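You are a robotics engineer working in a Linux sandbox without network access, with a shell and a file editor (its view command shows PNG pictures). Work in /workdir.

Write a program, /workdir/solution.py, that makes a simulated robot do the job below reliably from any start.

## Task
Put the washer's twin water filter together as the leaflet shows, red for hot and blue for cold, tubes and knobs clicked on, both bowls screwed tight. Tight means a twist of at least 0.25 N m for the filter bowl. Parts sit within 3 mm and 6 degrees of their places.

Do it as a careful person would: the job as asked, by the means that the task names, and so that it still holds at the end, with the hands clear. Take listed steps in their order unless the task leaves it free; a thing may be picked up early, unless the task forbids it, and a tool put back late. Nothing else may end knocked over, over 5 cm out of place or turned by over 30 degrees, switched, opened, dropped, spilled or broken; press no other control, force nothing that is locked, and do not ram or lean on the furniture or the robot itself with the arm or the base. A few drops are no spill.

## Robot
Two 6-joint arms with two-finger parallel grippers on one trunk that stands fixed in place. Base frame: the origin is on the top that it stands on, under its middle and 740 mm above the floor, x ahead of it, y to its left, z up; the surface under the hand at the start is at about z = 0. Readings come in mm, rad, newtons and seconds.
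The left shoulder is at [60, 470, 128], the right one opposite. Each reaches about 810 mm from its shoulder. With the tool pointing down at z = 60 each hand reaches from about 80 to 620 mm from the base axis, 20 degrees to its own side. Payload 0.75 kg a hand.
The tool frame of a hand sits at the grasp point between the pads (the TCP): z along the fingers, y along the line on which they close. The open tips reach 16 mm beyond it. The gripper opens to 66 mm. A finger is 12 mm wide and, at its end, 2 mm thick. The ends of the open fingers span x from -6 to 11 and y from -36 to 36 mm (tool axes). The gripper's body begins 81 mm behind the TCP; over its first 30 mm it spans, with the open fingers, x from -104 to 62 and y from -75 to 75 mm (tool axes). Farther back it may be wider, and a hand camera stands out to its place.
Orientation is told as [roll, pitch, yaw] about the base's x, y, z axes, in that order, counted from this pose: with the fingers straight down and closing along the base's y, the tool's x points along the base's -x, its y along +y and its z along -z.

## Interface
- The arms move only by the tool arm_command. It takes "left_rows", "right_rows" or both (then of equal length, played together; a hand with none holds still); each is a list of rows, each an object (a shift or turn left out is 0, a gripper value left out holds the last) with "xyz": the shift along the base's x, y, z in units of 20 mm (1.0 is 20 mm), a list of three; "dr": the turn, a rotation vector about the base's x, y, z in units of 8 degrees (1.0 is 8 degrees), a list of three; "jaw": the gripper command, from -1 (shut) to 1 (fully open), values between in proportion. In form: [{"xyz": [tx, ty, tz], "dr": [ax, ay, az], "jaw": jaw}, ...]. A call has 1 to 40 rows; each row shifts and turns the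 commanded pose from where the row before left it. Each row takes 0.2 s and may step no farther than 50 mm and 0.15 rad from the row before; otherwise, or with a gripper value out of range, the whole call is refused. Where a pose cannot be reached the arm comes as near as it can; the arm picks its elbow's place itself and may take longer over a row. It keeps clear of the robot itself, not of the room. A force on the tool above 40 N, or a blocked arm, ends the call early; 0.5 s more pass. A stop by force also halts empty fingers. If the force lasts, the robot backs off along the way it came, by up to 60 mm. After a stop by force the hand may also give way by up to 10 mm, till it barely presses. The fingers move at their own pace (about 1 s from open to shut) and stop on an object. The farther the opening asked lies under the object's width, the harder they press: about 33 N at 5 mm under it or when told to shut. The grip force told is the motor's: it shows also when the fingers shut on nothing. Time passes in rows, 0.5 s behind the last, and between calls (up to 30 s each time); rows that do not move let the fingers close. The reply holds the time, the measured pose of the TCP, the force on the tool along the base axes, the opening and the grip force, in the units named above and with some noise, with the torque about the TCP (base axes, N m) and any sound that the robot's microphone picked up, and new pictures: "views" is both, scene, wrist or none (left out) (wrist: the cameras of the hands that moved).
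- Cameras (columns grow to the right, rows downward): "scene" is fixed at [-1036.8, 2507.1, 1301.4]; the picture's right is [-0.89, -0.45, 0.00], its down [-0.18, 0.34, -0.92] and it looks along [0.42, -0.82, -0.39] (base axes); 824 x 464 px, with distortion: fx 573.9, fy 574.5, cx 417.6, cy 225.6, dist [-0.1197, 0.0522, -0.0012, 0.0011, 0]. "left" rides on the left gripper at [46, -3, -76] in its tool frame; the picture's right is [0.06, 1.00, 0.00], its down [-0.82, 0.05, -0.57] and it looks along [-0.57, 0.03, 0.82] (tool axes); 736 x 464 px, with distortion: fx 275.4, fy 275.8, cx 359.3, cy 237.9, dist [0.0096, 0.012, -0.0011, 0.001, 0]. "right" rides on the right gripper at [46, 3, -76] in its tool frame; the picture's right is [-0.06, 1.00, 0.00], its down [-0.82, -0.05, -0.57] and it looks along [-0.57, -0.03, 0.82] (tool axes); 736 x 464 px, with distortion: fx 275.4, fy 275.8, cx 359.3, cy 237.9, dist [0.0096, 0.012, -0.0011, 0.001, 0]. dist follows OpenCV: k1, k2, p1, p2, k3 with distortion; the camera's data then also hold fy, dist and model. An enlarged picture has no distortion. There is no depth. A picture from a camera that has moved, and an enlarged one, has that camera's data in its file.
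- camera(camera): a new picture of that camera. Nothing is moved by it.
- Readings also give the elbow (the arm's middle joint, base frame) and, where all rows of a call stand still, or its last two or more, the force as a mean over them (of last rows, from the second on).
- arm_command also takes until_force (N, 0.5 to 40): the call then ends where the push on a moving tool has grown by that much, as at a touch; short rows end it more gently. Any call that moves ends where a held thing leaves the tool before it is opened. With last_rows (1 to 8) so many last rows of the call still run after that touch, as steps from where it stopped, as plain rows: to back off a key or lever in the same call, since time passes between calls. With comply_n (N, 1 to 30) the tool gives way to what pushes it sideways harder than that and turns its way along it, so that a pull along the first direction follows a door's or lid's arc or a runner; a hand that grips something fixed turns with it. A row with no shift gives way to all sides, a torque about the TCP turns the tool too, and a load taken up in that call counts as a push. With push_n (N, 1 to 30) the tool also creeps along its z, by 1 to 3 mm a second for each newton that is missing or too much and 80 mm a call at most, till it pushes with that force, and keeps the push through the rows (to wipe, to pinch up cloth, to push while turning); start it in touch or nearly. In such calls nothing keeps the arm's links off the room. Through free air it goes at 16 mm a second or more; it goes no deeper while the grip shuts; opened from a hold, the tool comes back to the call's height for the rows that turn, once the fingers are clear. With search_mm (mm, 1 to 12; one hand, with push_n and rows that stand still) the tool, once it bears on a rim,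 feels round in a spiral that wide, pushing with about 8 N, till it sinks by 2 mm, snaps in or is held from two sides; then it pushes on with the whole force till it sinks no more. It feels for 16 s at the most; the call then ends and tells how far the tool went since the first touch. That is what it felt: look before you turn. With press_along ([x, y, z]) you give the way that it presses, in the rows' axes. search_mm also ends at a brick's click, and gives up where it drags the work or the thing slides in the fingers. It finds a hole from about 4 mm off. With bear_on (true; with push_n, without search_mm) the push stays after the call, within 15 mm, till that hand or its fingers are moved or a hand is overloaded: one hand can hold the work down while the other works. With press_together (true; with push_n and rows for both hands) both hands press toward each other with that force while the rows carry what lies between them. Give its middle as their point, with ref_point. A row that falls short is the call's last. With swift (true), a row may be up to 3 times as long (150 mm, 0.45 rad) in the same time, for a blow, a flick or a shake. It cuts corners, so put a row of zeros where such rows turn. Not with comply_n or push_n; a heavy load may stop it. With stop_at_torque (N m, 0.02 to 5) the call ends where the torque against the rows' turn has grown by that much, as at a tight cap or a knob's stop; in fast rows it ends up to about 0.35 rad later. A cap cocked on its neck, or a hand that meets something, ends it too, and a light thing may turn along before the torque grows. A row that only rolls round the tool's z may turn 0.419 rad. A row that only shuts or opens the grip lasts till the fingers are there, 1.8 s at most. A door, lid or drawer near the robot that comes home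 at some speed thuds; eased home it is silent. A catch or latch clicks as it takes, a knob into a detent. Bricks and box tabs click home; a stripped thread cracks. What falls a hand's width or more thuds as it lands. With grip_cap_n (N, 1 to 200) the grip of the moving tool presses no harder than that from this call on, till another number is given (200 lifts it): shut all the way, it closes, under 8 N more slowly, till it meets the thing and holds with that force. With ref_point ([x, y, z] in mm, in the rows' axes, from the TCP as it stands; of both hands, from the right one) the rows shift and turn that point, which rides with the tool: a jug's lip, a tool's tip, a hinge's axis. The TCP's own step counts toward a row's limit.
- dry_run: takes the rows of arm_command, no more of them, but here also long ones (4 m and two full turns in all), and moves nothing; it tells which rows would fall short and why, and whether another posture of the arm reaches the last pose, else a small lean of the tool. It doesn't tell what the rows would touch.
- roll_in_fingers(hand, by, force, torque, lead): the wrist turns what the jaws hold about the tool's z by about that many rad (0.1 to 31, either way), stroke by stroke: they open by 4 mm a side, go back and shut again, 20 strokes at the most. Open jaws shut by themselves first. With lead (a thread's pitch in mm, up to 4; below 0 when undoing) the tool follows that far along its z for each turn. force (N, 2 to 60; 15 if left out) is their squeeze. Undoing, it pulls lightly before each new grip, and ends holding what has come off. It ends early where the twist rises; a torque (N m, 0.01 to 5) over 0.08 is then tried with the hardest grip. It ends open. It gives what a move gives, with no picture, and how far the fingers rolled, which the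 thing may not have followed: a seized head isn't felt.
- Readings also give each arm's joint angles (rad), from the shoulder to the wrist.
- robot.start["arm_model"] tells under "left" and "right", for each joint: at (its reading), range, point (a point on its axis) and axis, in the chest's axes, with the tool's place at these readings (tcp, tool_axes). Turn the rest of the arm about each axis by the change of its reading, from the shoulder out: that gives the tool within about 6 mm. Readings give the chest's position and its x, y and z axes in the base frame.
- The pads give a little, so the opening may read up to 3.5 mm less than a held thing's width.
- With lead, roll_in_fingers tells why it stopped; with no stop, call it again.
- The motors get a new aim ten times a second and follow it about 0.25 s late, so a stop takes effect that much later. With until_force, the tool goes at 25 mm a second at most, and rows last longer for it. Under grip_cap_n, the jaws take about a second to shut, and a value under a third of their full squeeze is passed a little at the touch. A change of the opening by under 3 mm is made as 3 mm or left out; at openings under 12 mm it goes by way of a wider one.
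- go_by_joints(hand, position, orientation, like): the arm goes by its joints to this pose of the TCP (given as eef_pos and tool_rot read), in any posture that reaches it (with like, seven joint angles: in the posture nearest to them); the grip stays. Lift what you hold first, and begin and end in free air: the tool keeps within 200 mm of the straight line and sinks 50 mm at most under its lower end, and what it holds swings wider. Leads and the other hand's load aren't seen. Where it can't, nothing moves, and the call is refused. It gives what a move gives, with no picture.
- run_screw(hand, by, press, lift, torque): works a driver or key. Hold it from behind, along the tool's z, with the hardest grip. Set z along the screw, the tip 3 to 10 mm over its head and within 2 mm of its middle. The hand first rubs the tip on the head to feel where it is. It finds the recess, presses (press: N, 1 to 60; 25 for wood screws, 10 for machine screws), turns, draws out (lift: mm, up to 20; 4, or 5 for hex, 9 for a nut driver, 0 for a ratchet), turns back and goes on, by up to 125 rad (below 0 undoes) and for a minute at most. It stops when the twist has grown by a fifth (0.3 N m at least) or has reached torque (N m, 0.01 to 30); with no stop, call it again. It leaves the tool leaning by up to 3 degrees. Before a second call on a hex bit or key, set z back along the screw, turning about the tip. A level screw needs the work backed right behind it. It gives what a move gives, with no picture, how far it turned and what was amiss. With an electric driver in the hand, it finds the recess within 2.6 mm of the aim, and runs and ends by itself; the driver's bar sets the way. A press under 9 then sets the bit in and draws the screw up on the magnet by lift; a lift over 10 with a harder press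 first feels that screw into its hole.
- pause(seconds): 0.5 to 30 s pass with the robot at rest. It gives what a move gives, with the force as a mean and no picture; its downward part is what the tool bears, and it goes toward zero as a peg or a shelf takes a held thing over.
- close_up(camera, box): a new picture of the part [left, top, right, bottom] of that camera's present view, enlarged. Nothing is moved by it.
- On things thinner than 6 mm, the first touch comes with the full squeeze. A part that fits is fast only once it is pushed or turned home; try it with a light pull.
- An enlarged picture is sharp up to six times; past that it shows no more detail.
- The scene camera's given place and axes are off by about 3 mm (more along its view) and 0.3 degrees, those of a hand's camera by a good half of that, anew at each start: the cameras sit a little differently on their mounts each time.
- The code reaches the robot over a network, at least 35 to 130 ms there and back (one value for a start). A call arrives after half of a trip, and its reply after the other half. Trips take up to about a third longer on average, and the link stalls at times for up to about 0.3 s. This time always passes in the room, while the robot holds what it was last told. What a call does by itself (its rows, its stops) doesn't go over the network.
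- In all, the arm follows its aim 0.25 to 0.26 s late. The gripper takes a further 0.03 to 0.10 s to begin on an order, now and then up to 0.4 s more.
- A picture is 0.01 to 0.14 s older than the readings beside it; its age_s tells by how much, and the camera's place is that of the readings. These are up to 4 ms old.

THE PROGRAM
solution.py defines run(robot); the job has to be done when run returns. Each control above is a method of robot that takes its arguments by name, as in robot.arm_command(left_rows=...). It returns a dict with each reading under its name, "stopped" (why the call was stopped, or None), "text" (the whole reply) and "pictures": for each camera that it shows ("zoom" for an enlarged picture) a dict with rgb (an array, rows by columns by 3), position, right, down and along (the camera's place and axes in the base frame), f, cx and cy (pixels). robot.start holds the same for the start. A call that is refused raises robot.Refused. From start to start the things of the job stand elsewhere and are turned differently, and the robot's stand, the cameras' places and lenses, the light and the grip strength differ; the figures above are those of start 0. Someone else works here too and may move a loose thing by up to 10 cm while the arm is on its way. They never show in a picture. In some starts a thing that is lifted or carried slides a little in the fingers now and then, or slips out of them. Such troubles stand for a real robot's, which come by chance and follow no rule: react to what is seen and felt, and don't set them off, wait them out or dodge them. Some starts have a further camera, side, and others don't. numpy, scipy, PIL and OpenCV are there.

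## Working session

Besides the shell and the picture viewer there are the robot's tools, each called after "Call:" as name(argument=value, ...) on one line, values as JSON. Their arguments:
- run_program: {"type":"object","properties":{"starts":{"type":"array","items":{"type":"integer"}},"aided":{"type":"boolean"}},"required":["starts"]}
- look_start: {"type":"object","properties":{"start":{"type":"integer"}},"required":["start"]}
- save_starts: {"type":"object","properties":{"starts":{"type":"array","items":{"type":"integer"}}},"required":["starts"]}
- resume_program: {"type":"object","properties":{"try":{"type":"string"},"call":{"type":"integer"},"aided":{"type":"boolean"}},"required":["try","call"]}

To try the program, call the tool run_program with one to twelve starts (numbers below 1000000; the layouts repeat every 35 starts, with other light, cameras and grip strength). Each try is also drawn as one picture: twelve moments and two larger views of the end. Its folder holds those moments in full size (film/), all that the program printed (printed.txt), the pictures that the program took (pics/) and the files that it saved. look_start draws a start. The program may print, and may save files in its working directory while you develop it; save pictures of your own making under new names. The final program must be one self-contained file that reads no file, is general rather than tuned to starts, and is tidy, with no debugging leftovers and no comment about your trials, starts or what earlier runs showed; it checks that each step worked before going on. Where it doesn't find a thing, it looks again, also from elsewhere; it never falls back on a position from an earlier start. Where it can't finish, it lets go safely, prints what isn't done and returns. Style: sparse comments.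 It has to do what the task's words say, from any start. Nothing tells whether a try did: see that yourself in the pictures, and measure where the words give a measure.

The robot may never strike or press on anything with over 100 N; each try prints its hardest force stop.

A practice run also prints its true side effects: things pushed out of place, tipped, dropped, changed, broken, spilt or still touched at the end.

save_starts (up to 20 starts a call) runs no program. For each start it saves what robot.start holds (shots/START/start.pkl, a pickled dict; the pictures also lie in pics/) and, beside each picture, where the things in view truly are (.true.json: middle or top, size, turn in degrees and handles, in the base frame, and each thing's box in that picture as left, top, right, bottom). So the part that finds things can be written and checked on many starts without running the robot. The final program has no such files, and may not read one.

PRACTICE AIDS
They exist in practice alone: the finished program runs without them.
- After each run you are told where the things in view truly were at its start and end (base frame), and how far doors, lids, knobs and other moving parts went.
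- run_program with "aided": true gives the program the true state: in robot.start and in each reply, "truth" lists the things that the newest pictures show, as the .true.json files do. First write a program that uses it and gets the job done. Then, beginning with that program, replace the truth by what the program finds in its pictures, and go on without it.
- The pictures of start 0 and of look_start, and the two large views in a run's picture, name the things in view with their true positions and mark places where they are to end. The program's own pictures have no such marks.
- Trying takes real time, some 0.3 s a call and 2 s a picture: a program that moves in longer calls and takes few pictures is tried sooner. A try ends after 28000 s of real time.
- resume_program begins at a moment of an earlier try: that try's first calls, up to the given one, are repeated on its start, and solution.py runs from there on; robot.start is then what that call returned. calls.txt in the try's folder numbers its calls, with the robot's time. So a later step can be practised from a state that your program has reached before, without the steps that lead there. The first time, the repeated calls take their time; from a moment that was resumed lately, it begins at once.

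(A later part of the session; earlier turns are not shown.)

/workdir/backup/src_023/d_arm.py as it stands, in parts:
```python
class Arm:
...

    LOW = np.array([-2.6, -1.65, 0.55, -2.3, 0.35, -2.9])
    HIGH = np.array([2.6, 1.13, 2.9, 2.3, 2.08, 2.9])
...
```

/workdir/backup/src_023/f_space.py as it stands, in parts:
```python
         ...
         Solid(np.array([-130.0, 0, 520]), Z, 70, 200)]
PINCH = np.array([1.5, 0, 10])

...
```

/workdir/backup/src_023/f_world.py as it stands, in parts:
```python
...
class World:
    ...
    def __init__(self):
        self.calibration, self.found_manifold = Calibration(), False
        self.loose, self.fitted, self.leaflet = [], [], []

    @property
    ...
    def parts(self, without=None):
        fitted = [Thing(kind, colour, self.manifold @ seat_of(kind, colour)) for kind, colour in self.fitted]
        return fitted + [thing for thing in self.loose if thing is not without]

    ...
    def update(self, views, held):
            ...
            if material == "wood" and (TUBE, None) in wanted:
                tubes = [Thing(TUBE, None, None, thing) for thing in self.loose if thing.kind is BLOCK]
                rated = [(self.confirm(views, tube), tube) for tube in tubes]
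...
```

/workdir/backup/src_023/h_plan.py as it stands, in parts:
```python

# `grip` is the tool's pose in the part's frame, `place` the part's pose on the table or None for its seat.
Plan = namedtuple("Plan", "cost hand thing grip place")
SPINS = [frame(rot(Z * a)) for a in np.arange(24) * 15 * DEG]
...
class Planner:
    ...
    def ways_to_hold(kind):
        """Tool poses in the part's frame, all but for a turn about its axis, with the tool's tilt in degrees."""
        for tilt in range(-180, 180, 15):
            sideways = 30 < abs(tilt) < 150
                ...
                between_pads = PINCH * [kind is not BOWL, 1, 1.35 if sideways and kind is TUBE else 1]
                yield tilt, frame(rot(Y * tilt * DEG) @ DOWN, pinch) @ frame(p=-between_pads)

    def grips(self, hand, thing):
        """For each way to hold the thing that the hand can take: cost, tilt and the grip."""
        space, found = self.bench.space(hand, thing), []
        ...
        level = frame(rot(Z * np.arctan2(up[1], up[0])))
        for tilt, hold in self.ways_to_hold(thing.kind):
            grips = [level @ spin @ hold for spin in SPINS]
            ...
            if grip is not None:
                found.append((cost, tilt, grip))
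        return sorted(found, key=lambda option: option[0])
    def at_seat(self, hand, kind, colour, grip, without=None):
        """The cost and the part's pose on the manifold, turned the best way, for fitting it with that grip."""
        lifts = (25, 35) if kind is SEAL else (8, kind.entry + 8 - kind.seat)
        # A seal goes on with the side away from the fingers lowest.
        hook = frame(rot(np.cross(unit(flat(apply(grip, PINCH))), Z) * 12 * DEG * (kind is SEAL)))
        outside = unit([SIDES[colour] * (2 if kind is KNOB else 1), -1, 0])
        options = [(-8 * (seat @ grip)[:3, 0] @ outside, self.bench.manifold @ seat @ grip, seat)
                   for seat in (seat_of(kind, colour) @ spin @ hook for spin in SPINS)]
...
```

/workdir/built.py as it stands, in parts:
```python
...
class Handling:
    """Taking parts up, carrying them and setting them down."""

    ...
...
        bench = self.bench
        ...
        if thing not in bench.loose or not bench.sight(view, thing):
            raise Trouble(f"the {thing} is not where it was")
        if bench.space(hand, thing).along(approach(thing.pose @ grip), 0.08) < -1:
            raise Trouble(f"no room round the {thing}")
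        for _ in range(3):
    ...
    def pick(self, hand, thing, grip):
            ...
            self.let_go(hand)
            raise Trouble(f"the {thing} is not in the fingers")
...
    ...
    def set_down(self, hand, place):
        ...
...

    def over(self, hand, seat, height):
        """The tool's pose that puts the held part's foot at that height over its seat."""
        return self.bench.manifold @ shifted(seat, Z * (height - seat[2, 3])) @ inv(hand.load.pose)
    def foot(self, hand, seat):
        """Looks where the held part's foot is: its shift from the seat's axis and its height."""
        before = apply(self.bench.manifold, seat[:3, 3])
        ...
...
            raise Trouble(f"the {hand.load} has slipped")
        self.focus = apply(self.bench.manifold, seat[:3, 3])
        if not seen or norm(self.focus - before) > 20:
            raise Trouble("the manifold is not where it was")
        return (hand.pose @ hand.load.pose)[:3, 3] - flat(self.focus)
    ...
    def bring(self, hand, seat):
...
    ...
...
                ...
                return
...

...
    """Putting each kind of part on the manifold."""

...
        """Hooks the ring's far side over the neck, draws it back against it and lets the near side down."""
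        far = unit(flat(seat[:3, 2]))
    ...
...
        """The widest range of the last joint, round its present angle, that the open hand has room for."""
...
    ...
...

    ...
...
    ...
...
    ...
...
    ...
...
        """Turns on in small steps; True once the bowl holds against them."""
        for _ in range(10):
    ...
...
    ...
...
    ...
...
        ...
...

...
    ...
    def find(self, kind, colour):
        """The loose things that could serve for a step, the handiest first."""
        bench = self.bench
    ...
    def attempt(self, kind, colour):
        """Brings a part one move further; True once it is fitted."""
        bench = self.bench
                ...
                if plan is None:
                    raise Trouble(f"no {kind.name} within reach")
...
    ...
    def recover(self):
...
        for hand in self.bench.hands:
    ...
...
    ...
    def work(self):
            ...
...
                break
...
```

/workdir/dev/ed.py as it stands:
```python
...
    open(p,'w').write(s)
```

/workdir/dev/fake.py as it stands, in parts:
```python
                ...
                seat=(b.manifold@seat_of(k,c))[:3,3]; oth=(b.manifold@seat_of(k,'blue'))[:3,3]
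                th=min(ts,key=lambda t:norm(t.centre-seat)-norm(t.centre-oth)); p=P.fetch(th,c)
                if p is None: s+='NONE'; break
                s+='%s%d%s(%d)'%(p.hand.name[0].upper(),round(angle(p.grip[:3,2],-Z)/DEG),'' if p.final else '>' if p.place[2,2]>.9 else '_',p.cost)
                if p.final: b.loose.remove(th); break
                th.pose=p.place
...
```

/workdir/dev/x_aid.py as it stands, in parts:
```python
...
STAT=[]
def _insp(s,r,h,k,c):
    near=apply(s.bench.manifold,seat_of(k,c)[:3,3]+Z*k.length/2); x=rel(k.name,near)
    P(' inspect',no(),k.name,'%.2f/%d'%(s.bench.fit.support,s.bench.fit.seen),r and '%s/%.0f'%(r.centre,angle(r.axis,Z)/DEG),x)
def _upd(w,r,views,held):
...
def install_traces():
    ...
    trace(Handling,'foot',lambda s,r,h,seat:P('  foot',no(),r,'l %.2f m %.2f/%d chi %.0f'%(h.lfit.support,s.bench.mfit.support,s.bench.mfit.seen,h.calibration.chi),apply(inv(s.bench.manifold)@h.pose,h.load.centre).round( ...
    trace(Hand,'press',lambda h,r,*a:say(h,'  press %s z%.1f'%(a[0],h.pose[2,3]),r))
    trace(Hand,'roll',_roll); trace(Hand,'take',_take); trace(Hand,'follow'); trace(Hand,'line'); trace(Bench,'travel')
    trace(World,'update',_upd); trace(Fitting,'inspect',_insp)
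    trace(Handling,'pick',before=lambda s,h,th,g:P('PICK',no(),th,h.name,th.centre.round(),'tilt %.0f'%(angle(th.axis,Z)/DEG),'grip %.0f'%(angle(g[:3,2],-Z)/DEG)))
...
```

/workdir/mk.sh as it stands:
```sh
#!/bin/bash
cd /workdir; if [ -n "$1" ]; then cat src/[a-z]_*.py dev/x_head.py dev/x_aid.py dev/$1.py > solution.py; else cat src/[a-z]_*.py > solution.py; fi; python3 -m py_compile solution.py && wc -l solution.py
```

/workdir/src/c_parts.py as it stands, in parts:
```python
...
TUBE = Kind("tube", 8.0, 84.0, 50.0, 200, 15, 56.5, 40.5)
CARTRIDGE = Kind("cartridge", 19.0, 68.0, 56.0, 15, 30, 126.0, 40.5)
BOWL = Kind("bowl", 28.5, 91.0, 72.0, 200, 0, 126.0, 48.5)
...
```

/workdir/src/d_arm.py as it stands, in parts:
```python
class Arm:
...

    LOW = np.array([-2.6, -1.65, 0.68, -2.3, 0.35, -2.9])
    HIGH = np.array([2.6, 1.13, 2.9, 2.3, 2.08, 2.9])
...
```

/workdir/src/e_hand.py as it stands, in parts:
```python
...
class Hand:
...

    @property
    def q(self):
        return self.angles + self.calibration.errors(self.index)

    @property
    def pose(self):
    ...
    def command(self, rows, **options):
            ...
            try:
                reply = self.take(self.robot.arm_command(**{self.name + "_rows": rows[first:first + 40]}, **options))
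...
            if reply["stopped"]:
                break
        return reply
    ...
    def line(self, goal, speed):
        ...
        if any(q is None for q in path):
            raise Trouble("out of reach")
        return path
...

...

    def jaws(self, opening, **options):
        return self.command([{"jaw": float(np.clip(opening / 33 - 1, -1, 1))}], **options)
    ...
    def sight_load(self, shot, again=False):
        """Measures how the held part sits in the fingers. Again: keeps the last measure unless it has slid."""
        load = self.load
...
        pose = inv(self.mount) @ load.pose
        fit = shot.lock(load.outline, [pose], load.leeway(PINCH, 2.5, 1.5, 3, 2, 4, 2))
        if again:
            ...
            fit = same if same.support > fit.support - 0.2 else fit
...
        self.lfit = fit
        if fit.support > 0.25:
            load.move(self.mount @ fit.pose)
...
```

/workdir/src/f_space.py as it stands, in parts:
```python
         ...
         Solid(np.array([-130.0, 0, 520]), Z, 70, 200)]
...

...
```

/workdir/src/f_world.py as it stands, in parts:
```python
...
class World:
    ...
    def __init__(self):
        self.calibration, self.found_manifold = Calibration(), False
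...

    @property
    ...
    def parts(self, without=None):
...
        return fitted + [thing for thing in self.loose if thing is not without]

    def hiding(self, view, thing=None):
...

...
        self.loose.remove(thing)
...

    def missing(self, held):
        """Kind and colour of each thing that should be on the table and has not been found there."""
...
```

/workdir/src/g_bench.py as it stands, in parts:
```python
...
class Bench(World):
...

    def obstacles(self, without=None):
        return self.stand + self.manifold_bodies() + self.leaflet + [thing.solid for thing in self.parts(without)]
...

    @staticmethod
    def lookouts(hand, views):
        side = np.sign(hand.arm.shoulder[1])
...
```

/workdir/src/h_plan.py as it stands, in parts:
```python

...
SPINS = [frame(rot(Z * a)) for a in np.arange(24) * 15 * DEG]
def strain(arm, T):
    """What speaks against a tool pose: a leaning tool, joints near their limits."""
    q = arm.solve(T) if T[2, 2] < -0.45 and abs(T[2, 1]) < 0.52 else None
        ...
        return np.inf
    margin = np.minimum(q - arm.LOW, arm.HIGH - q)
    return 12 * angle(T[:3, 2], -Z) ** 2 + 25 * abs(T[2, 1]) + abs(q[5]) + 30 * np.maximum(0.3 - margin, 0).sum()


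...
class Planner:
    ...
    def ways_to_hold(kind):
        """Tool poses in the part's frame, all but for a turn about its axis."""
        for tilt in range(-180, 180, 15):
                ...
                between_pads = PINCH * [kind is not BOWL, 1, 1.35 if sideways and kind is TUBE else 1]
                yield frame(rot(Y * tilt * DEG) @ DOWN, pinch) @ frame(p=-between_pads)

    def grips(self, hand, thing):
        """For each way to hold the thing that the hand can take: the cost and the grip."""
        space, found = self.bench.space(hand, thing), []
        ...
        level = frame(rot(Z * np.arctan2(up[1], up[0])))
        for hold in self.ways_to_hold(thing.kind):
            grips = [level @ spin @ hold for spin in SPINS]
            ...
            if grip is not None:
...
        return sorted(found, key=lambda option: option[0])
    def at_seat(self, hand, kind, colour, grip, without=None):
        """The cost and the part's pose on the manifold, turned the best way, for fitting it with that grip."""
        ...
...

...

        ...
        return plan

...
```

```bash
cd /workdir && cat > src/k_job.py <<'E'


class Handling:
    """Taking parts up, carrying them and setting them down."""

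    def __init__(self, robot):
        self.bench = Bench(robot)
        self.planner, self.focus = Planner(self.bench), np.zeros(3)

    def reach_for(self, hand, thing, grip):
        """Brings the open hand to just short of a thing, measuring it on the way."""
        bench = self.bench
        bench.park(bench.other(hand))
        bench.travel(hand, backed(thing.pose @ grip, 75))
        view, _ = bench.look(hand)
        bench.update([view], [])
        if thing not in bench.loose or not bench.sight(view, thing):
            raise Trouble(f"the {thing} is not where it was")
        if bench.space(hand, thing).along(approach(thing.pose @ grip), 0.08) < -1:
            raise Trouble(f"no room round the {thing}")
        for _ in range(3):
            hand.slide(backed(thing.pose @ grip, 30), 12)
            if not bench.sight(bench.look(hand)[0], thing):
                raise Trouble(f"the {thing} is not where it was")
            if norm((inv(thing.pose @ grip) @ hand.pose)[:2, 3]) < 3:
                break

    def pick(self, hand, thing, grip):
        self.focus = thing.centre
        self.reach_for(hand, thing, grip)
        if thing.kind is SEAL:
            hand.jaws(26)
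        hand.slide(backed(thing.pose @ grip, 10), 10)
        hand.slide(thing.pose @ grip, 5)
        hand.jaws(0, grip_cap_n=thing.kind.squeeze)
        lift = 45 if thing.centre[2] < 60 else thing.kind.entry + 25 - thing.pose[2, 3]
        self.bench.take_away(thing)
        thing.pose, hand.load = inv(grip), thing
        if not hand.holds():
            self.let_go(hand)
            raise Trouble(f"the {thing} is not in the fingers")
        hand.rise(lift)

    @staticmethod
    def let_go(hand):
        thing, hand.load = hand.load, None
        thing.pose = hand.pose @ thing.pose
        hand.jaws(14 if thing.kind is SEAL else 66, grip_cap_n=200)
        return thing

    def set_down(self, hand, place):
        bench, thing = self.bench, hand.load
        self.focus = place[:3, 3]
        bench.travel(hand, shifted(place @ inv(thing.pose), 45 * Z))
        known = hand.sight_load(hand.shoot())
        hand.slide(shifted(place @ inv(thing.pose), (8 if known else 30) * Z), 10)
        hand.press(3, 8 if known else 16)
        bench.loose.append(self.let_go(hand))
        hand.slide(backed(hand.pose, 30), 10)
        hand.jaws(66)
        stands = bench.sight(bench.look(hand)[0], thing)
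        hand.slide(backed(hand.pose, 45))
        if not stands:
            raise Trouble(f"the {thing} has not stayed where it was put")

    def over(self, hand, seat, height):
        """The tool's pose that puts the held part's foot at that height over its seat."""
        return self.bench.manifold @ shifted(seat, Z * (height - seat[2, 3])) @ inv(hand.load.pose)

    def foot(self, hand, seat):
        """Looks where the held part's foot is: its shift from the seat's axis and its height."""
        before = apply(self.bench.manifold, seat[:3, 3])
        view, seen = self.bench.look(hand)
        if not hand.sight_load(view.shot, True):
            raise Trouble(f"the {hand.load} has slipped")
        self.focus = apply(self.bench.manifold, seat[:3, 3])
        if not seen or norm(self.focus - before) > 20:
            raise Trouble("the manifold is not where it was")
        return (hand.pose @ hand.load.pose)[:3, 3] - flat(self.focus)

    def line_up(self, hand, seat, height, within):
        hand.slide(self.over(hand, seat, height), 5)
        for _ in range(6):
            foot = self.foot(hand, seat)
            if norm(foot[:2]) < within and abs(foot[2] - height) < 2.5:
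                break
            if norm(foot[:2]) > 3 or abs(foot[2] - height) > 2.5:
                hand.slide(self.over(hand, seat, height), 5)
            else:
                hand.trim(hand.load.pose[:3, 3], -foot)

    def bring(self, hand, seat):
        """Carries the held part to just over its seat, with a look from higher up on the way."""
        entry = hand.load.kind.entry
        high = 150 if entry < 100 and hand.arm.solve(self.over(hand, seat, 150)) is not None else entry + HEADROOM
        for height in (high, entry + 16):
            self.bench.travel(hand, self.over(hand, seat, height))
            self.foot(hand, seat)

    def lower(self, hand, seat, below):
        """Lets the held part down till its foot is below that height, feeling round where it catches."""
        for force, options in ((4, {}), (8, {"search_mm": 2.5}), (8, {"search_mm": 4})):
            hand.press(force, 8, **options)
            if self.foot(hand, seat)[2] < below:
                return
        raise Trouble(f"the {hand.load} does not go down")


class Placing(Handling):
    """Putting each kind of part on the manifold."""

    def put_seal(self, hand, seat):
        """Hooks the ring's far side over the neck, draws it back against it and lets the near side down."""
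        far = unit(flat(seat[:3, 2]))
        self.line_up(hand, shifted(seat, 3.5 * far), 67, 1.5)
        self.line_up(hand, shifted(seat, 3.5 * far), 58, 2.5)
        for pull in (2, 3.5, 5):
            hand.slide(self.over(hand, shifted(seat, -pull * far), 58), 2)
            if self.foot(hand, seat) @ self.bench.manifold[:3, :3] @ far < 0:
                break
        hand.slide(self.over(hand, shifted(seat, -pull * far), 52.5), 2)

    def put_clicking(self, hand, seat):
        kind = hand.load.kind
        self.line_up(hand, seat, kind.entry + 2.5, 1.2)
        hand.slide(self.over(hand, seat, kind.entry - 4.5), 2)
        self.lower(hand, seat, kind.seat + 6)
        for force in (15, 24):
            if not hand.clicked:
                hand.press(force, 8)

    def put_cartridge(self, hand, seat):
        self.line_up(hand, seat, 128, 1.2)
        hand.slide(self.over(hand, seat, 120), 2)
        self.lower(hand, seat, 115)
        self.line_up(hand, seat, 64, 1.2)
        hand.slide(self.over(hand, seat, 54), 2)
        self.lower(hand, seat, 47)

    def put_bowl(self, hand, seat):
        self.line_up(hand, seat, 113, 2)
        self.line_up(hand, seat, 67, 0.9)
        hand.press(4, 10)
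        hand.roll(self.sweep(hand, None)[1] - hand.q[5], 0.25, stop_at_torque=0.25, push_n=3)

    def sweep(self, hand, without):
        """The widest range of the last joint, round its present angle, that the open hand has room for."""
        space, q = self.bench.space(hand, without), hand.q
        ends = []
        for way in (-1, 1):
            end = q[5]
            while way * end < 2.6 and space.gap(np.r_[q[:5], end + way * 0.3], True) > 6:
                end += way * 0.1
            ends.append(end)
        return ends

    def place(self, hand, seat, step):
        """Leaves the held part on its seat. Gives the hand's upright attitude there, in the manifold's frame."""
        kind, hand.clicked = hand.load.kind, False
        self.bring(hand, seat)
        put = {SEAL: self.put_seal, CARTRIDGE: self.put_cartridge, BOWL: self.put_bowl}.get(kind, self.put_clicking)
        try:
            put(hand, seat)
        except Trouble:
            if not (hand.clicked and kind in (TUBE, KNOB)):
                raise
        upright = turn_onto(self.let_go(hand).axis, Z)
        self.bench.fitted.append(step)
        return self.bench.manifold[:3, :3].T @ upright @ hand.pose[:3, :3]


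class Finish:
    """Checks a part that a hand has left on its seat, and works it home with the empty hand."""

    def __init__(self, job, hand, attitude, step):
        self.job, self.bench, self.hand, self.attitude, self.step = job, job.bench, hand, attitude, step
        self.kind, self.axis = step[0], flat(seat_of(*step)[:3, 3])
        self.top = max(self.kind.seat + self.kind.length, NECK_TOP)

    def tips_at(self, height, shift=(0, 0, 0), tips=TIPS):
        """The tool's pose with the fingertips at that height over the seat."""
        return self.bench.manifold @ frame(self.attitude, self.axis + height * Z) @ frame(p=shift - tips)

    def hover(self):
        """Brings the open hand over the part."""
        hand, goal = self.hand, self.tips_at(self.top + 30)
        if norm((goal - hand.pose)[:2, 3]) > 45:
            self.bench.park(self.bench.other(hand))
            self.bench.travel(hand, goal)
            self.bench.look(hand)
        hand.rise(goal[2, 3] - hand.pose[2, 3])
        hand.jaws(66)
        hand.slide(self.tips_at(self.top + 30), 12)

    def inspect(self):
        """The part as seen on its seat, and how far it stands over its place; None where it is not there."""
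        bench, kind = self.bench, self.kind
        self.hover()
        if kind is TUBE:
            self.hand.slide(self.tips_at(92), 12)
        view, _ = bench.look(self.hand)
        seat = bench.manifold @ seat_of(*self.step)
        thing, tilt = Thing(*part_for(*self.step), seat), 8 if kind is SEAL else 2
        poses = [inv(view.camera) @ shifted(seat, z * Z) for z in ((0,) if kind is TUBE else (0, 5, 10, 15))]
        fit = view.shot.lock(thing.outline, poses, thing.leeway(thing.centre, 1.5, 1.5, 3, tilt, tilt, 1),
                             bench.hiding(view, self.step), tries=6000)
        thing.move(view.camera @ fit.pose)
        bench.fit = fit
        return (thing, thing.centre[2] - kind.seat - kind.length / 2) if fit.support > 0.35 else (None, np.inf)

    def settle_seal(self):
        """Sweeps the ring off the neck's rim from inside, then pushes it down on two sides."""
        hand, path = self.hand, []
        hand.jaws(0)
        hand.slide(self.tips_at(72), 10)
        self.bench.look(hand)
        hand.slide(self.tips_at(65), 4)
        for a in np.arange(25) * 15 * DEG:
            out = np.array([np.sin(a), np.cos(a), 0])
            path.append(hand.arm.solve(self.tips_at(65, out * (26 - np.abs(out) @ [5, 2.5, 0])), 0.13))
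        if any(q is None for q in path):
            raise Trouble("out of reach")
        hand.slide(hand.arm.pose(path[0]), 4)
        hand.follow(path)
        hand.slide(self.tips_at(74), 6)
        hand.jaws(51)
        self.centre(74, 1.5)
        hand.slide(self.tips_at(64), 4)
        hand.press(4, 4)

    def push_home(self):
        self.hover()
        self.hand.jaws(0)
        self.centre(self.top + 6, 1.2)
        self.hand.slide(self.tips_at(self.top), 2)
        self.hand.press(30, 12)

    def centre(self, height, within, tips=TIPS):
        for _ in range(4):
            self.bench.look(self.hand)
            miss = (self.tips_at(height, tips=tips) - self.hand.pose)[:3, 3]
            if norm(miss[:2]) < within and abs(miss[2]) < 2.5 * within:
                break
            self.hand.slide(self.tips_at(height, tips=tips), 4 if norm(miss) < 20 else 10)

    def tighten(self):
        """Turns on in small steps; True once the bowl holds against them."""
        for _ in range(10):
            self.hand.roll(0.05, 0.06)
            if self.hand.torque[2] > 0.45:
                return True
        return False

    def grip_bowl(self, angle):
        """Turns the open hand till its last joint is at that angle, and grips the bowl."""
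        hand = self.hand
        hand.roll(angle - hand.q[5], 0.4)
        self.attitude = self.bench.manifold[:3, :3].T @ turn_onto(hand.pose[:3, 2], -Z) @ hand.pose[:3, :3]
        self.centre(135, 1.5, np.zeros(3))
        hand.jaws(0, grip_cap_n=22)

    def screw(self):
        """Turns the bowl stroke by stroke. Gives how far, and whether it came tight."""
        hand, turned, tight = self.hand, 0.0, False
        if norm((self.tips_at(125) - hand.pose)[:3, 3]) > 25:
            self.hover()
            hand.slide(self.tips_at(135, tips=np.zeros(3)), 8)
        low, high = self.job.sweep(hand, self.step)
        for _ in range(40):
            self.grip_bowl(low)
            stopped = hand.roll(high - hand.q[5], 0.25, stop_at_torque=0.25)["stopped"]
            turned += hand.q[5] - low
            tight = bool(stopped or hand.torque[2] > 0.25) and self.tighten()
            hand.jaws(66, grip_cap_n=200)
            if tight or turned > 45:
                break
        return turned, tight

    def unscrew(self, by):
        hand = self.hand
        hand.slide(self.tips_at(135, tips=np.zeros(3)), 8)
        low, high = self.job.sweep(hand, self.step)
        for _ in range(int(by / max(high - low, 0.5)) + 1):
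            self.grip_bowl(high)
            hand.roll(low - hand.q[5], 0.25)
            hand.jaws(66, grip_cap_n=200)

    def check(self):
        """True once the part is home. A part that is not on its seat, or cannot be brought home, is loose again."""
        kind, hand, fast = self.kind, self.hand, True
        if kind is BOWL:
            turned, fast = self.screw()
        thing, high = self.inspect()
        for _ in range(3):
            if kind is SEAL and thing and high > 3.5:
                self.settle_seal()
            elif kind in (TUBE, KNOB) and thing and not hand.clicked:
                self.push_home()
            else:
                break
            thing, high = self.inspect()
        if kind in (TUBE, KNOB) and hand.clicked or fast and high < 3.5:
            self.hover()
            return True
        if kind is BOWL and thing and fast:
            self.unscrew(turned + 6)
            thing, _ = self.inspect()
        self.bench.fitted.remove(self.step)
        self.bench.loose += [thing] if thing else []
        raise Trouble(f"the {kind.name} is not home")


class Job(Placing):
    def __init__(self, robot):
        super().__init__(robot)
        self.finish = None

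    def prepare(self):
        bench = self.bench
        for hand in bench.hands:
            bench.park(hand)
        for hand in bench.hands:
            for T in bench.lookouts(hand, VIEWS):
                bench.travel(hand, T)
                if hand.measure_mount():
                    break
            bench.park(hand)
        bench.survey(VIEWS)
        if bench.missing([]):
            bench.survey(MORE_VIEWS)

    def find(self, kind, colour):
        """The loose things that could serve for a step, the handiest first."""
        bench = self.bench
        for look in (lambda: None, lambda: bench.look_over(self.focus), lambda: bench.survey(VIEWS),
                     lambda: bench.survey(MORE_VIEWS)):
            look()
            if bench.found_manifold and part_for(kind, colour) not in bench.missing(bench.held):
                break
        here, there = (apply(bench.manifold, s * SIDES[colour] * HEAD * X) for s in (1, -1))
        return sorted((thing for thing in bench.loose if (thing.kind, thing.colour) == part_for(kind, colour)),
                      key=lambda thing: norm(thing.centre - here) - norm(thing.centre - there))

    def attempt(self, kind, colour):
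        """Brings a part one move further; True once it is fitted."""
        bench = self.bench
        if (kind, colour) not in bench.fitted:
            if not bench.held:
                plans = (self.planner.fetch(thing, colour) for thing in self.find(kind, colour))
                plan = next(filter(None, plans), None)
                if plan is None:
                    raise Trouble(f"no {kind.name} within reach")
                self.pick(plan.hand, plan.thing, plan.grip)
            hand = bench.holder
            plan = self.planner.carry(hand, colour, hand.sight_load(hand.shoot()))
            if not plan.final:
                self.set_down(hand, plan.place)
                return False
            self.finish = Finish(self, hand, self.place(hand, plan.place, (kind, colour)), (kind, colour))
        return self.finish.check()

    def recover(self):
        """Gets the hands clear and looks at the place of the trouble."""
        for hand in self.bench.hands:
            hand.rest()
            if hand.load and not hand.holds():
                self.focus, hand.load = hand.pose[:3, 3], None
            if not hand.load and hand.opening > 30:
                hand.jaws(66, grip_cap_n=200)
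            hand.rise(150 - (hand.pose @ hand.load.pose)[2, 3] if hand.load else min(70, 200 - hand.pose[2, 3]))
            if not hand.load:
                hand.jaws(66, grip_cap_n=200)
        self.bench.look_over(self.focus)

    def persist(self, action, tries):
        """Repeats an action till it gives True. Gives None then, else what stood in the way."""
        trouble = Trouble("it does not get there")
        for _ in range(tries):
            try:
                if action():
                    return None
            except Trouble as error:
                trouble = error
                with contextlib.suppress(Trouble):
                    self.recover()
        return trouble

    def withdraw(self):
        if hand := self.bench.holder:
            self.set_down(hand, self.planner.carry(hand, "red", False).place)
        for hand in self.bench.hands:
            self.bench.park(hand)
        return True

    def work(self):
        with contextlib.suppress(Trouble):
            self.prepare()
        for k, step in enumerate(STEPS):
            if trouble := self.persist(functools.partial(self.attempt, *step), 10):
                print(f"Stopped: {trouble}. Not done:", ", ".join(f"{kind.name} ({side})" for kind, side in STEPS[k:]))
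                break
        self.persist(self.withdraw, 3)


def run(robot):
    Job(robot).work()
E
python3 - <<'E'
def sub(p,*pairs):
    s=open(p).read()
    for a,b in pairs:
        assert a in s,(p,a)
        s=s.replace(a,b)
    open(p,'w').write(s)
open('/workdir/dev/ed.py','w').write('''def sub(p,*pairs):
    p='/workdir/'+p; s=open(p).read()
    for a,b in pairs:
        assert a in s,(p,a)
        s=s.replace(a,b)
    open(p,'w').write(s)
''')
sub('src/d_arm.py',("[-2.6, -1.65, 0.55,","[-2.6, -1.65, 0.68,"))
sub('src/f_space.py',("PINCH = np.array([1.5, 0, 10])","PINCH, TIPS = np.array([1.5, 0, 10]), np.array([4, 0, 16.6])"))
sub('src/e_hand.py',
('''            reply = self.take(self.robot.arm_command(**{self.name + "_rows": rows[first:first + 40]}, **options))
''','''            try:
                reply = self.take(self.robot.arm_command(**{self.name + "_rows": rows[first:first + 40]}, **options))
            except self.robot.Refused as error:
                raise Trouble(str(error)) from error
'''),
('''    def jaws(self''','''    def rest(self):
        return self.command([{"xyz": [0, 0, 0]}] * 4)

    def jaws(self'''),
('''        load = self.load
        pose = inv(self.mount) @ load.pose
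''','''        load = self.load
        if not self.holds():
            raise Trouble(f"the {load} is not in the fingers")
        pose = inv(self.mount) @ load.pose
'''),
('''        self.lfit = fit
''','''        if fit.support < 0.38:
            swung = [inv(self.mount) @ frame(rot(Y * a * DEG), PINCH + z * Z) @ frame(p=-PINCH) @ load.pose
                     for a, z in grid(range(-45, 46, 15), (-15, 0, 15))]
            wide = shot.lock(load.outline, swung, load.leeway(PINCH, 6, 1.5, 6, 3, 6, 3), tries=20000)
            fit = wide if wide.support > max(fit.support + 0.15, 0.45) else fit
        self.lfit = fit
'''))
sub('src/f_world.py',
('''        fitted = [Thing(kind, colour, self.manifold @ seat_of(kind, colour)) for kind, colour in self.fitted]
''','''        """All parts and blocks but one, given as a loose thing or as a step."""
        fitted = [Thing(*step, self.manifold @ seat_of(*step)) for step in self.fitted if step != without]
'''),
('''        self.loose, self.fitted, self.leaflet = [], [], []
''','''        self.loose, self.fitted, self.leaflet, self.emptied = [], [], [], []
'''),
('''    def missing(self''','''    def take_away(self, thing):
        self.loose.remove(thing)
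        self.emptied.append(thing.block)

    def missing(self'''),
('''for thing in self.loose if thing.kind is BLOCK]''','''for thing in self.loose
                         if thing.kind is BLOCK and thing not in self.emptied]'''))
sub('src/g_bench.py',
('''    def obstacles(self''','''    @property
    def holder(self):
        return next((hand for hand in self.hands if hand.load), None)

    def obstacles(self'''))
sub('src/h_plan.py',
('''# `grip` is the tool's pose in the part's frame, `place` the part's pose on the table or None for its seat.
Plan = namedtuple("Plan", "cost hand thing grip place")''','''# `grip` is the tool's pose in the part's frame, `place` the part's pose on the table or, if `final`, on the manifold.
Plan = namedtuple("Plan", "cost hand thing grip place final")
HEADROOM = 32'''),
('''degrees."""
        for tilt in range''','''degrees."""
        for tilt in range'''),
('''in the part's frame, all but for a turn about its axis, with the tool's tilt in degrees."""''','''in the part's frame, all but for a turn about its axis."""'''),
("yield tilt, frame(rot(Y","yield frame(rot(Y"),
("can take: cost, tilt and the grip.","can take: the cost and the grip."),
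("for tilt, hold in self.ways","for hold in self.ways"),
("found.append((cost, tilt, grip))","found.append((cost, grip))"),
('''        lifts = (25, 35) if kind is SEAL else (8, kind.entry + 8 - kind.seat)
''','''        lifts = (4, 14, HEADROOM) if kind is SEAL else (kind.seat + 8 - kind.entry, 8, HEADROOM + 5)
        entry = shifted(self.bench.manifold, Z * (kind.entry - kind.seat))
'''),
("* 12 * DEG * (kind is SEAL)","* 8 * DEG * (kind is SEAL)"),
("self.bench.manifold @ seat @ grip, seat)","entry @ seat @ grip, seat)"))
s=open('src/h_plan.py').read()
a,b=s.index("    def plan(self"),s.index("    @staticmethod\n    def rolled")
s=s[:a]+'''    def fetch(self, thing, colour):
        """The best plan for a loose thing, or None."""
        return self.plan(thing, colour, {hand: self.grips(hand, thing) for hand in self.bench.hands}, True, [])

    def carry(self, hand, colour, direct):
        """The best plan for what a hand holds. At worst it is set down as it hangs in the fingers."""
        load = hand.load
        hanging = frame(DOWN) @ load.pose
        hanging = shifted(hanging, -apply(frame(DOWN), load.centre) * [1, 1, 0])
        hanging = shifted(hanging, -Z * skin(Thing(load.kind, None, hanging).solid)[:, 2].min())
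        thing = Thing(load.kind, load.colour, hand.pose @ load.pose)
        plan = self.plan(thing, colour, {hand: [(0, inv(load.pose))]}, direct, [(400, hanging)])
        if plan is None:
            raise Trouble(f"no room for the {load}")
        return plan

    def plan(self, thing, colour, grips, direct, more_stances):
        kind, best = thing.kind, Plan(np.inf, *[None] * 5)
        seat = (self.bench.manifold @ seat_of(kind, colour))[:3, 3]
        fitter = min(self.bench.hands, key=lambda hand: norm(seat - hand.arm.shoulder))
        for hand in grips if direct else ():
            for cost, grip in grips[hand]:
                tilt = angle(grip[:3, 2], -Z) / DEG
                if tilt < kind.lean + 7 and cost + tilt < best.cost:
                    more, place = self.at_seat(hand, kind, colour, grip, thing)
                    best = min(best, Plan(cost + tilt + more, hand, thing, grip, place, True), key=lambda p: p.cost)
        lying = [] if kind is SEAL else [(120, frame(rot(Y * np.pi / 2), (-kind.length / 2, 0, kind.radius)))]
        for (extra, stance), hand in itertools.product([(45, frame())] + lying + more_stances, grips):
            spots = self.spots(thing, {hand, fitter}) if extra < best.cost else []
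            for (cost, grip), (far, spot) in itertools.product(grips[hand], spots):
                if cost + far + extra < best.cost:
                    more, place = self.at_spot(hand, thing, grip, shifted(self.rolled(stance, grip), spot))
                    plan = Plan(cost + far + extra + more, hand, thing, grip, place, False)
                    best = min(best, plan, key=lambda p: p.cost)
        return best if best.hand else None

'''+s[b:]
open('src/h_plan.py','w').write(s)
sub('dev/fake.py',("p=P.plan(th,c)","p=P.fetch(th,c)"),("'' if p.place is None else","'' if p.final else"),("if p.place is None: b.loose","if p.final: b.loose"))
E
./mk.sh && cd dev && (python3 fake.py $(seq 0 17) > /tmp/f1.txt & python3 fake.py $(seq 18 34) > /tmp/f2.txt; wait; cat /tmp/f1.txt /tmp/f2.txt)
```

```text
1811 solution.py
0 s:L15(35) s:R0(5) t:L0(-7) t:R0(-7) c:R30(34) c:L15(13) b:L60>(95)L0(-7) b:R60>(81)R0(-6) k:? k:R0(2) 9s
1 s:L0(2) s:R0(0) t:L0(-7) t:R0(-7) c:R30(32) c:L15(11) b:L45>(63)L0(-7) b:R60>(74)R0(-7) k:L0(-6) k:R0(-6) 9s
2 s:L0(0) s:R0(0) t:L0(-7) t:R0(-7) c:R30(33) c:L15(12) b:L60>(71)L0(-7) b:R45>(62)R0(-7) k:L0(11) k:R0(-6) 9s
3 s:R0(1) s:? t:R0(-6) t:L0(-6) c:R0(-6) c:L0(-5) b:R90_(136)R45>(63)R0(-6) b:L45>(68)L0>(46)L0>(46)L0>(46) k:L15>(77)R0(0) k:R15>(82)L0(0) 15s
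4 s:L0(0) s:R0(0) t:L0(-7) t:R0(-7) c:R30(35) c:L15(16) b:L90_(140)L60>(72)L0(-7) b:R60>(79)R0>(46)R0>(46)R0>(46) k:L0(-6) k:R0(-6) 11s
5 s:L0(0) s:R0(1) t:L0(-7) t:R0(-6) c:R15(23) c:L15(12) b:L60>(78)L0(-7) b:R60>(65)R0(-6) k:L0(-5) k:R0(-6) 8s
6 s:R0(1) s:L0(1) t:R0(-6) t:L0(-6) c:R0(-6) c:L15(11) b:R45>(65)R0(-6) b:L45>(78)L0>(45)L0>(45)L0>(45) k:L0>(83)R0(0) k:R15>(87)L0(-4) 17s
7 s:L0(0) s:L15(23) t:L0(-7) t:R0(-7) c:R30(37) c:L15(12) b:L60>(72)L0(-7) b:L45>(100)R0>(49)R0>(46)R0>(46) k:L0(-5) k:R0(-5) 13s
8 s:L0(1) s:R0(0) t:L0(-7) t:R0(-7) c:R30(32) c:R15(9) b:R60>(84)L0>(47)L0>(46)L0>(46) b:R15>(51)R0(-7) k:L0(-6) k:R0(-6) 12s
9 s:L0(0) s:R15(21) t:L0(-7) t:R15(9) c:L15(9) c:L15(11) b:L45>(65)L0(-7) b:R45>(83)L0>(46)L0>(46)L0>(46) k:L15(20) k:R0(-6) 12s
10 s:L0(1) s:R0(0) t:L0(-6) t:R0(-7) c:R15(11) c:L30(33) b:L0(-6) b:R105_(124)R45>(63)R0(-7) k:L0(-5) k:R0(-5) 7s
11 s:L0(0) s:R0(0) t:L0(-6) t:R0(-7) c:R15(12) c:L30(31) b:L105_(129)L45>(64)L0(-7) b:R60>(81)R0(-7) k:L0(-7) k:R0(-4) 11s
12 s:L0(0) s:R0(1) t:L0(-7) t:R0(-7) c:R15(22) c:L15(13) b:L45>(67)L0(-7) b:R60>(77)R0(-7) k:L0(-5) k:R15(14) 9s
13 s:R0(2) s:? t:L0(-7) t:R0(-7) c:L15(13) c:L30(32) b:L45>(77)L0(-7) b:R60>(97)R0(-7) k:? k:R0(-6) 8s
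14 s:L0(1) s:R0(2) t:L0(-6) t:R0(-7) c:R30(34) c:L15(11) b:L60>(65)L0(-6) b:R60>(69)R0(-7) k:L0(-6) k:R0(-6) 8s
15 s:L0(0) s:R0(3) t:L0(-7) t:R0(-5) c:R15(18) c:L15(25) b:L60>(68)L0(-7) b:R60>(70)R0(-7) k:L0(-5) k:R0(-6) 8s
16 s:L0(1) s:R0(3) t:L0(-7) t:R0(-7) c:R15(17) c:L30(34) b:R90_(144)L90_(129)L45>(62)L0(-6) b:R60>(83)R0(-7) k:L0(-6) k:R0(-6) 13s
17 s:L0(0) s:R0(0) t:L0(-7) t:R0(-7) c:R30(37) c:L15(10) b:L90_(124)L60>(71)L0(-7) b:R60>(70)R0>(45)R0>(45)R0>(45) k:L0(-6) k:R0(-6) 8s
18 s:L0(0) s:R15(21) t:R0(-5) t:? c:L0(-7) c:L30(33) b:L60>(118)L0(-7) b:R60>(72)R0(-7) k:L0(-6) k:? 9s
19 s:L0(0) s:R0(0) t:L0(-7) t:R0(-7) c:R15(11) c:L30(42) b:L60>(99)R0>(49)R0>(46)R0>(46) b:R0(-7) k:L0(-6) k:R0(-6) 10s
20 s:L0(4) s:L0(1) t:R0(-7) t:L0(-6) c:R0(-7) c:L0(-6) b:L45>(126)R15>(56)R0(-7) b:L60>(64)L0(-6) k:L15>(97)R0(4) k:R0>(108)L0(7) 15s
21 s:R15(22) s:? t:R0(-6) t:L0(-7) c:R0(-6) c:L0(-7) b:R45>(63)R0(-6) b:L60>(72)L0(-7) k:L0>(123)R15(11) k:L45>(80)L0(-6) 10s
22 s:R0>(60)L0(2) s:L0(6) t:R0>(61)L0(-5) t:L0(-4) c:R0>(63)L0(-5) c:L15(12) b:R45>(77)L0(-5) b:R45>(76)L0(-4) k:L0(-5) k:R0>(63)L0(-3) 11s
23 s:R15(34) s:? t:L0(-7) t:R0(-7) c:L0(-5) c:L30(35) b:L60>(101)L0>(46)L0>(46)L0>(46) b:L0>(56)R0>(46)R0>(45)R0>(45) k:L0(-4) k:R0(-6) 11s
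24 s:L0(1) s:R0(0) t:L0(-7) t:R0(-7) c:R0(-5) c:R15(9) b:R45>(67)R0(-5) b:R60>(96)R0(-7) k:? k:? 7s
25 s:L0(1) s:? t:L0(-7) t:R0(-4) c:R0>(61)L0(-7) c:L0(-2) b:L90_(125)L45>(65)L0(-7) b:R60>(99)L0>(47)L0>(46)L0>(46) k:L0(-6) k:R0(-5) 14s
26 s:L0(3) s:R0(0) t:L0(-7) t:R0(-7) c:R15(19) c:L30(31) b:L45>(63)L0(-6) b:R60>(71)R0(-7) k:L0(-4) k:R0(-5) 9s
27 s:R0(4) s:L15(23) t:R0(-5) t:L0>(82)R0(-3) c:R0(-5) c:R15(12) b:R60>(76)R0(-5) b:R60>(77)R0(-4) k:L15>(74)R0(-1) k:R0(-4) 11s
28 s:L0(2) s:L0(1) t:R0(-6) t:L0(-6) c:R0(-6) c:L0(-6) b:L45>(142)L0(-3) b:L60>(76)L0(-6) k:L0>(115)R0(-5) k:L15(9) 11s
29 s:R0(1) s:? t:R0(-4) t:L0(-6) c:R15(10) c:L0(-6) b:R60>(85)L0>(47)L0>(45)L0>(45) b:L60>(71)L0(-5) k:? k:R15>(72)L0(14) 12s
30 s:L0(1) s:R0(2) t:L0(-6) t:R0(-5) c:R30(33) c:L0(-7) b:L90_(126)L60>(67)L0>(46)L0>(46) b:L0(-7) k:L0(-3) k:R0(-5) 10s
31 s:R0(1) s:L0(1) t:R0(-5) t:L0(-6) c:R15(9) c:L15(10) b:L60>(66)L0(-5) b:L45>(65)L0(-6) k:L0(6) k:R0>(80)L0(-6) 10s
32 s:R0(1) s:L0(1) t:R0(-6) t:L0(-6) c:R0(-5) c:L0(-6) b:R90_(128)R60>(77)R0(-6) b:L45>(62)L0(-6) k:L15>(100)R0(5) k:L45>(78)L0(-5) 15s
33 s:L0(2) s:? t:R0(-6) t:L0(-6) c:R15(12) c:L0(-6) b:R60>(123)L105_(132)L0>(50)L0>(45) b:L45>(63)L0(-6) k:L15>(77)R0(5) k:R0>(81)L0(-2) 17s
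34 s:L0(0) s:R0(0) t:L0(-7) t:R0(-7) c:R30(33) c:L15(16) b:L105_(128)L45>(69)L0(-7) b:R60>(72)R0(-7) k:L0(-6) k:R0(-4) 10s
```

```bash
cd /workdir/dev && python3 - <<'E'
from ed import sub
sub('src/d_arm.py',("[-2.6, -1.65, 0.68,","[-2.6, -1.65, 0.55,"))
sub('src/c_parts.py',("56.0, 15, 30, 126.0","56.0, 15, 15, 126.0"))
sub('src/h_plan.py',
("HEADROOM = 32\n",""),
("(4, 14, HEADROOM) if kind is SEAL else (kind.seat + 8 - kind.entry, 8, HEADROOM + 5)","(4, 14) if kind is SEAL else (kind.seat + 8 - kind.entry, 10)"),
('''    """What speaks against a tool pose: a leaning tool, joints near their limits."""''','''    """What speaks against a tool pose: a leaning tool, joints near their limits, a stretched arm."""'''),
('''    margin = np.minimum(q - arm.LOW, arm.HIGH - q)
    return 12 * angle(T[:3, 2], -Z) ** 2 + 25 * abs(T[2, 1]) + abs(q[5]) + 30 * np.maximum(0.3 - margin, 0).sum()''',
'''    margin = np.minimum(q - arm.LOW, arm.HIGH - q)
    cramp = 30 * np.maximum(0.3 - margin, 0).sum() + 80 * max(0.9 - q[2], 0)
    return 12 * angle(T[:3, 2], -Z) ** 2 + 25 * abs(T[2, 1]) + abs(q[5]) + cramp'''),
('''        kind, best = thing.kind, Plan(np.inf, *[None] * 5)
        seat = (self.bench.manifold @ seat_of(kind, colour))[:3, 3]
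        fitter = min(self.bench.hands, key=lambda hand: norm(seat - hand.arm.shoulder))
        for hand in grips if direct else ():
            for cost, grip in grips[hand]:
                tilt = angle(grip[:3, 2], -Z) / DEG
                if tilt < kind.lean + 7 and cost + tilt < best.cost:
                    more, place = self.at_seat(hand, kind, colour, grip, thing)
                    best = min(best, Plan(cost + tilt + more, hand, thing, grip, place, True), key=lambda p: p.cost)
''','''        kind = thing.kind

        def fitting(grips):
            plans = [Plan(np.inf, *[None] * 5)]
            for hand in grips:
                for cost, grip in grips[hand]:
                    tilt = angle(grip[:3, 2], -Z) / DEG
                    if tilt < kind.lean + 7:
                        more, place = self.at_seat(hand, kind, colour, grip, thing)
                        plans.append(Plan(cost + tilt + more, hand, thing, grip, place, True))
            return min(plans, key=lambda plan: plan.cost)

        best = fitting(grips if direct else {})
        if best.cost < 35:
            return best
        ideal = fitting({hand: [(0, hold) for hold in self.ways_to_hold(kind)] for hand in self.bench.hands})
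'''),
('''            spots = self.spots(thing, {hand, fitter}) if extra < best.cost else []
''','''            extra += min(ideal.cost, 200)
            spots = self.spots(thing, {hand, ideal.hand or hand}) if extra < best.cost else []
'''))
sub('src/k_job.py',
('''        entry = hand.load.kind.entry
        high = 150 if entry < 100 and hand.arm.solve(self.over(hand, seat, 150)) is not None else entry + HEADROOM
        for height in (high, entry + 16):
            self.bench.travel(hand, self.over(hand, seat, height))
            self.foot(hand, seat)
''','''        entry = hand.load.kind.entry
        home = unit(flat(hand.arm.shoulder - self.over(hand, seat, entry)[:3, 3]))
        stops = [shifted(self.over(hand, seat, height), nearer * home)
                 for height in (max(150, entry + 32), entry + 32) for nearer in (0, 20, 40)]
        self.bench.travel(hand, min(stops, key=lambda T: hand.arm.solve(T, -0.1) is None))
        self.foot(hand, seat)
        self.bench.travel(hand, self.over(hand, seat, entry + 10))
        self.foot(hand, seat)
'''))
sub('dev/fake.py',("s+='%s%d%s(%d)'%(","q=p.final and p.hand.arm.solve(shifted(b.manifold,Z*(k.entry+10-k.seat))@p.place@p.grip); s+='' if q is False or q[2]>.9 else '[%.2f]'%q[2]; s+='%s%d%s(%d)'%("))
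E
(python3 fake.py $(seq 0 17) > /tmp/f1.txt & python3 fake.py $(seq 18 34) > /tmp/f2.txt; wait; cat /tmp/f1.txt /tmp/f2.txt | sed 's/(-\?[0-9])//g')
```

```text
0 s:L15(35) s:R0 t:L0 t:R0 c:R0>(67)L0 c:L15(12) b:L60>(87)L0 b:R60>(73)R0 k:? k:R0 10s
1 s:L0 s:R0 t:L0 t:R0 c:[0.63]R15(40) c:L15(11) b:L45>(55)L0 b:R60>(64)R0 k:L0 k:R0 10s
2 s:L0 s:R0 t:L0 t:R0 c:R0>(86)L0 c:L15(12) b:L60>(63)L0 b:R45>(55)R0 k:L0(11) k:R0 12s
3 s:R0 s:? t:R0 t:L0 c:R0 c:L0 b:R90_(130)R45>(56)R0 b:L45>(62)[0.84]L0 k:L15>(70)R0 k:R15>(75)L0 15s
4 s:L0 s:R0 t:L0 t:R0 c:L45>(67)L0 c:[0.87]L15(14) b:L90_(133)L60>(64)L0 b:R60>(80)[0.75]R0 k:L0 k:R0 13s
5 s:L0 s:R0 t:L0 t:R0 c:[0.79]R15(16) c:[0.68]L0(10) b:L60>(71)L0 b:R60>(58)R0 k:L0 k:R0 8s
6 s:R0 s:L0 t:R0 t:L0 c:R0 c:[0.75]L0 b:R45>(58)R0 b:L45>(91)[0.65]L0(13) k:L0>(56)R0 k:R0>(59)L0 11s
7 s:L0 s:L15(23) t:L0 t:R0 c:R0>(67)L0 c:L15(12) b:L60>(64)L0 b:L45>(98)[0.78]R0 k:L0 k:R0 12s
8 s:L0 s:R0 t:L0 t:R0 c:[0.79]R15(20) c:R15 b:R60>(77)[0.84]L0 b:R60>(59)R0 k:L0 k:R0 10s
9 s:L0 s:[0.71]R0(18) t:L0 t:R15 c:L0 c:[0.76]L0 b:L45>(58)L0 b:R45>(96)[0.65]L0(13) k:L15(20) k:R0 9s
10 s:L0 s:R0 t:L0 t:R0 c:[0.80]R0 c:L0>(84)R0 b:L0 b:R105_(117)R45>(56)R0 k:L0 k:R0 9s
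11 s:L0 s:R0 t:L0 t:R0 c:[0.73]R0 c:[0.72]L15(31) b:L105_(121)L45>(57)L0 b:R60>(73)R0 k:L0 k:R0 11s
12 s:L0 s:R0 t:L0 t:R0 c:[0.83]R15(13) c:L15(11) b:L45>(59)L0 b:R60>(70)R0 k:L0 k:R15(14) 9s
13 s:R0 s:? t:L0 t:R0 c:L15(12) c:[0.61]L15(41) b:L45>(70)L0 b:R60>(87)R0 k:? k:R0 9s
14 s:L0 s:R0 t:L0 t:R0 c:[0.71]R15(29) c:L15(11) b:L60>(58)L0 b:R60>(61)R0 k:L0 k:R0 8s
15 s:L0 s:R0 t:L0 t:R0 c:[0.87]R15(16) c:[0.79]L15(18) b:L60>(60)L0 b:R60>(62)R0 k:L0 k:R0 9s
16 s:L0 s:R0 t:L0 t:R0 c:[0.85]R15(14) c:L0>(54)R0 b:R90_(136)L90_(121)L45>(55)[0.89]L0 b:R60>(75)R0 k:L0 k:R0 16s
17 s:L0 s:R0 t:L0 t:R0 c:R0>(65)L0 c:[0.76]L0 b:L90_(116)L60>(64)L0 b:R60>(72)[0.75]R0 k:L0 k:R0 11s
18 s:L0 s:R15(21) t:R0 t:? c:L0 c:L0>(87)R0 b:L60>(57)L0 b:R60>(65)R0 k:L0 k:? 11s
19 s:L0 s:R0 t:L0 t:R0 c:[0.76]R0 c:L0>(61)R0 b:L60>(112)[0.66]R0(12) b:R60>(59)R0 k:L0 k:R0 11s
20 s:[0.88]L0 s:L0 t:R0 t:L0 c:R0 c:L0 b:L45>(119)R15>(49)R0 b:L60>(58)L0 k:L15>(90)R0 k:R0>(102)L0 16s
21 s:R0 s:? t:R0 t:L0 c:R0 c:L0 b:R45>(57)R0 b:L60>(65)L0 k:L0>(117)R0 k:[0.78]R0 10s
22 s:R0>(63)L0 s:L0 t:R0>(55)L0 t:L0 c:R0>(57)L0 c:L0 b:R45>(71)L0 b:R45>(71)L0 k:L0 k:R0>(58)L0 12s
23 s:[0.81]R15(35) s:? t:L0 t:R0 c:[0.85]L0 c:L15>(72)[0.69]R0 b:L60>(99)[0.78]L0 b:R45>(88)[0.60]R0(17) k:L0 k:R0 9s
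24 s:L0 s:R0 t:L0 t:R0 c:R0 c:R15 b:R45>(61)R0 b:R60>(89)R0 k:? k:? 8s
25 s:L0 s:? t:L0 t:[0.86]R0 c:R0>(53)L0 c:[0.84]L0 b:L90_(117)L45>(57)L0 b:R60>(102)[0.75]L0 k:L0 k:R0 12s
26 s:L0 s:R0 t:L0 t:R0 c:[0.86]R15(16) c:[0.77]L15(24) b:L45>(56)L0 b:R60>(63)R0 k:L0 k:R0 9s
27 s:R0 s:[0.88]L15(21) t:R0 t:[0.76]L15(19) c:R0 c:R15(12) b:R60>(70)R0 b:R60>(73)R0 k:L15>(68)R0 k:R0 9s
28 s:L0 s:L0 t:R0 t:L0 c:R0 c:L0 b:L45>(135)R0 b:L60>(69)L0 k:[0.73]L0(20) k:L15 10s
29 s:R0 s:? t:[0.88]R0 t:L0 c:R15(10) c:L0 b:L45>(106)[0.58]L0(22) b:L60>(65)L0 k:? k:R0>(52)L0 8s
30 s:L0 s:R0 t:L0 t:R0 c:[0.72]R15(23) c:L0 b:L90_(130)L60>(71)[0.73]L0 b:R60>(134)[0.60]R0(19) k:L0 k:R0 10s
31 s:R0 s:L0 t:R0 t:L0 c:R15 c:L15(10) b:L60>(60)L0 b:L45>(58)L0 k:L0 k:R0>(74)L0 11s
32 s:R0 s:L0 t:R0 t:L0 c:R0 c:L0 b:R90_(121)R60>(70)R0 b:L45>(56)L0 k:L15>(94)R0 k:L45>(71)L0 16s
33 s:L0 s:? t:R0 t:L0 c:[0.86]R15(10) c:L0 b:R60>(126)L105_(135)[0.75]L0 b:L45>(56)L0 k:L15>(71)R0 k:R0>(74)L0 18s
34 s:L0 s:R0 t:L0 t:R0 c:R0>(65)L0 c:[0.83]L15(15) b:L105_(121)L45>(61)L0 b:R60>(64)R0 k:L0 k:R0 16s
```

```bash
cd /workdir/dev && python3 - <<'E'
from ed import sub
sub('dev/x_aid.py',
('''def _insp(s,r,h,k,c):
    near=apply(s.bench.manifold,seat_of(k,c)[:3,3]+Z*k.length/2); x=rel(k.name,near)
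    P(' inspect',no(),k.name,'%.2f/%d'%(s.bench.fit.support,s.bench.fit.seen),r and '%s/%.0f'%(r.centre,angle(r.axis,Z)/DEG),x)''',
'''def _insp(s,r):
    k,c=s.step; near=apply(s.bench.manifold,seat_of(k,c)[:3,3]+Z*k.length/2); x=rel(k.name,near)
    P(' inspect',no(),k.name,'%.2f/%d'%(s.bench.fit.support,s.bench.fit.seen),'high %.1f'%r[1],x)
def _mark(t): return lambda s,*a:(P(' '+t,no()),STAT.append('+'+t))'''),
("trace(Fitting,'inspect',_insp)","trace(Finish,'inspect',_insp); trace(Finish,'check')\n    for n in('settle_seal','push_home','unscrew'): trace(Finish,n,before=_mark(n))\n    trace(Handling,'lower'); trace(Planner,'carry'); trace(Hand,'command')"),
("lambda h,r,*a:say(h,'  press %s z%.1f'%(a[0],h.pose[2,3]),r))","lambda h,r,*a:(say(h,'  press %s z%.1f'%(a[0],h.pose[2,3]),r),a[0]==8 and STAT.append('+search')))"))
E
cd .. && ./mk.sh all
```

```text
1953 solution.py
```

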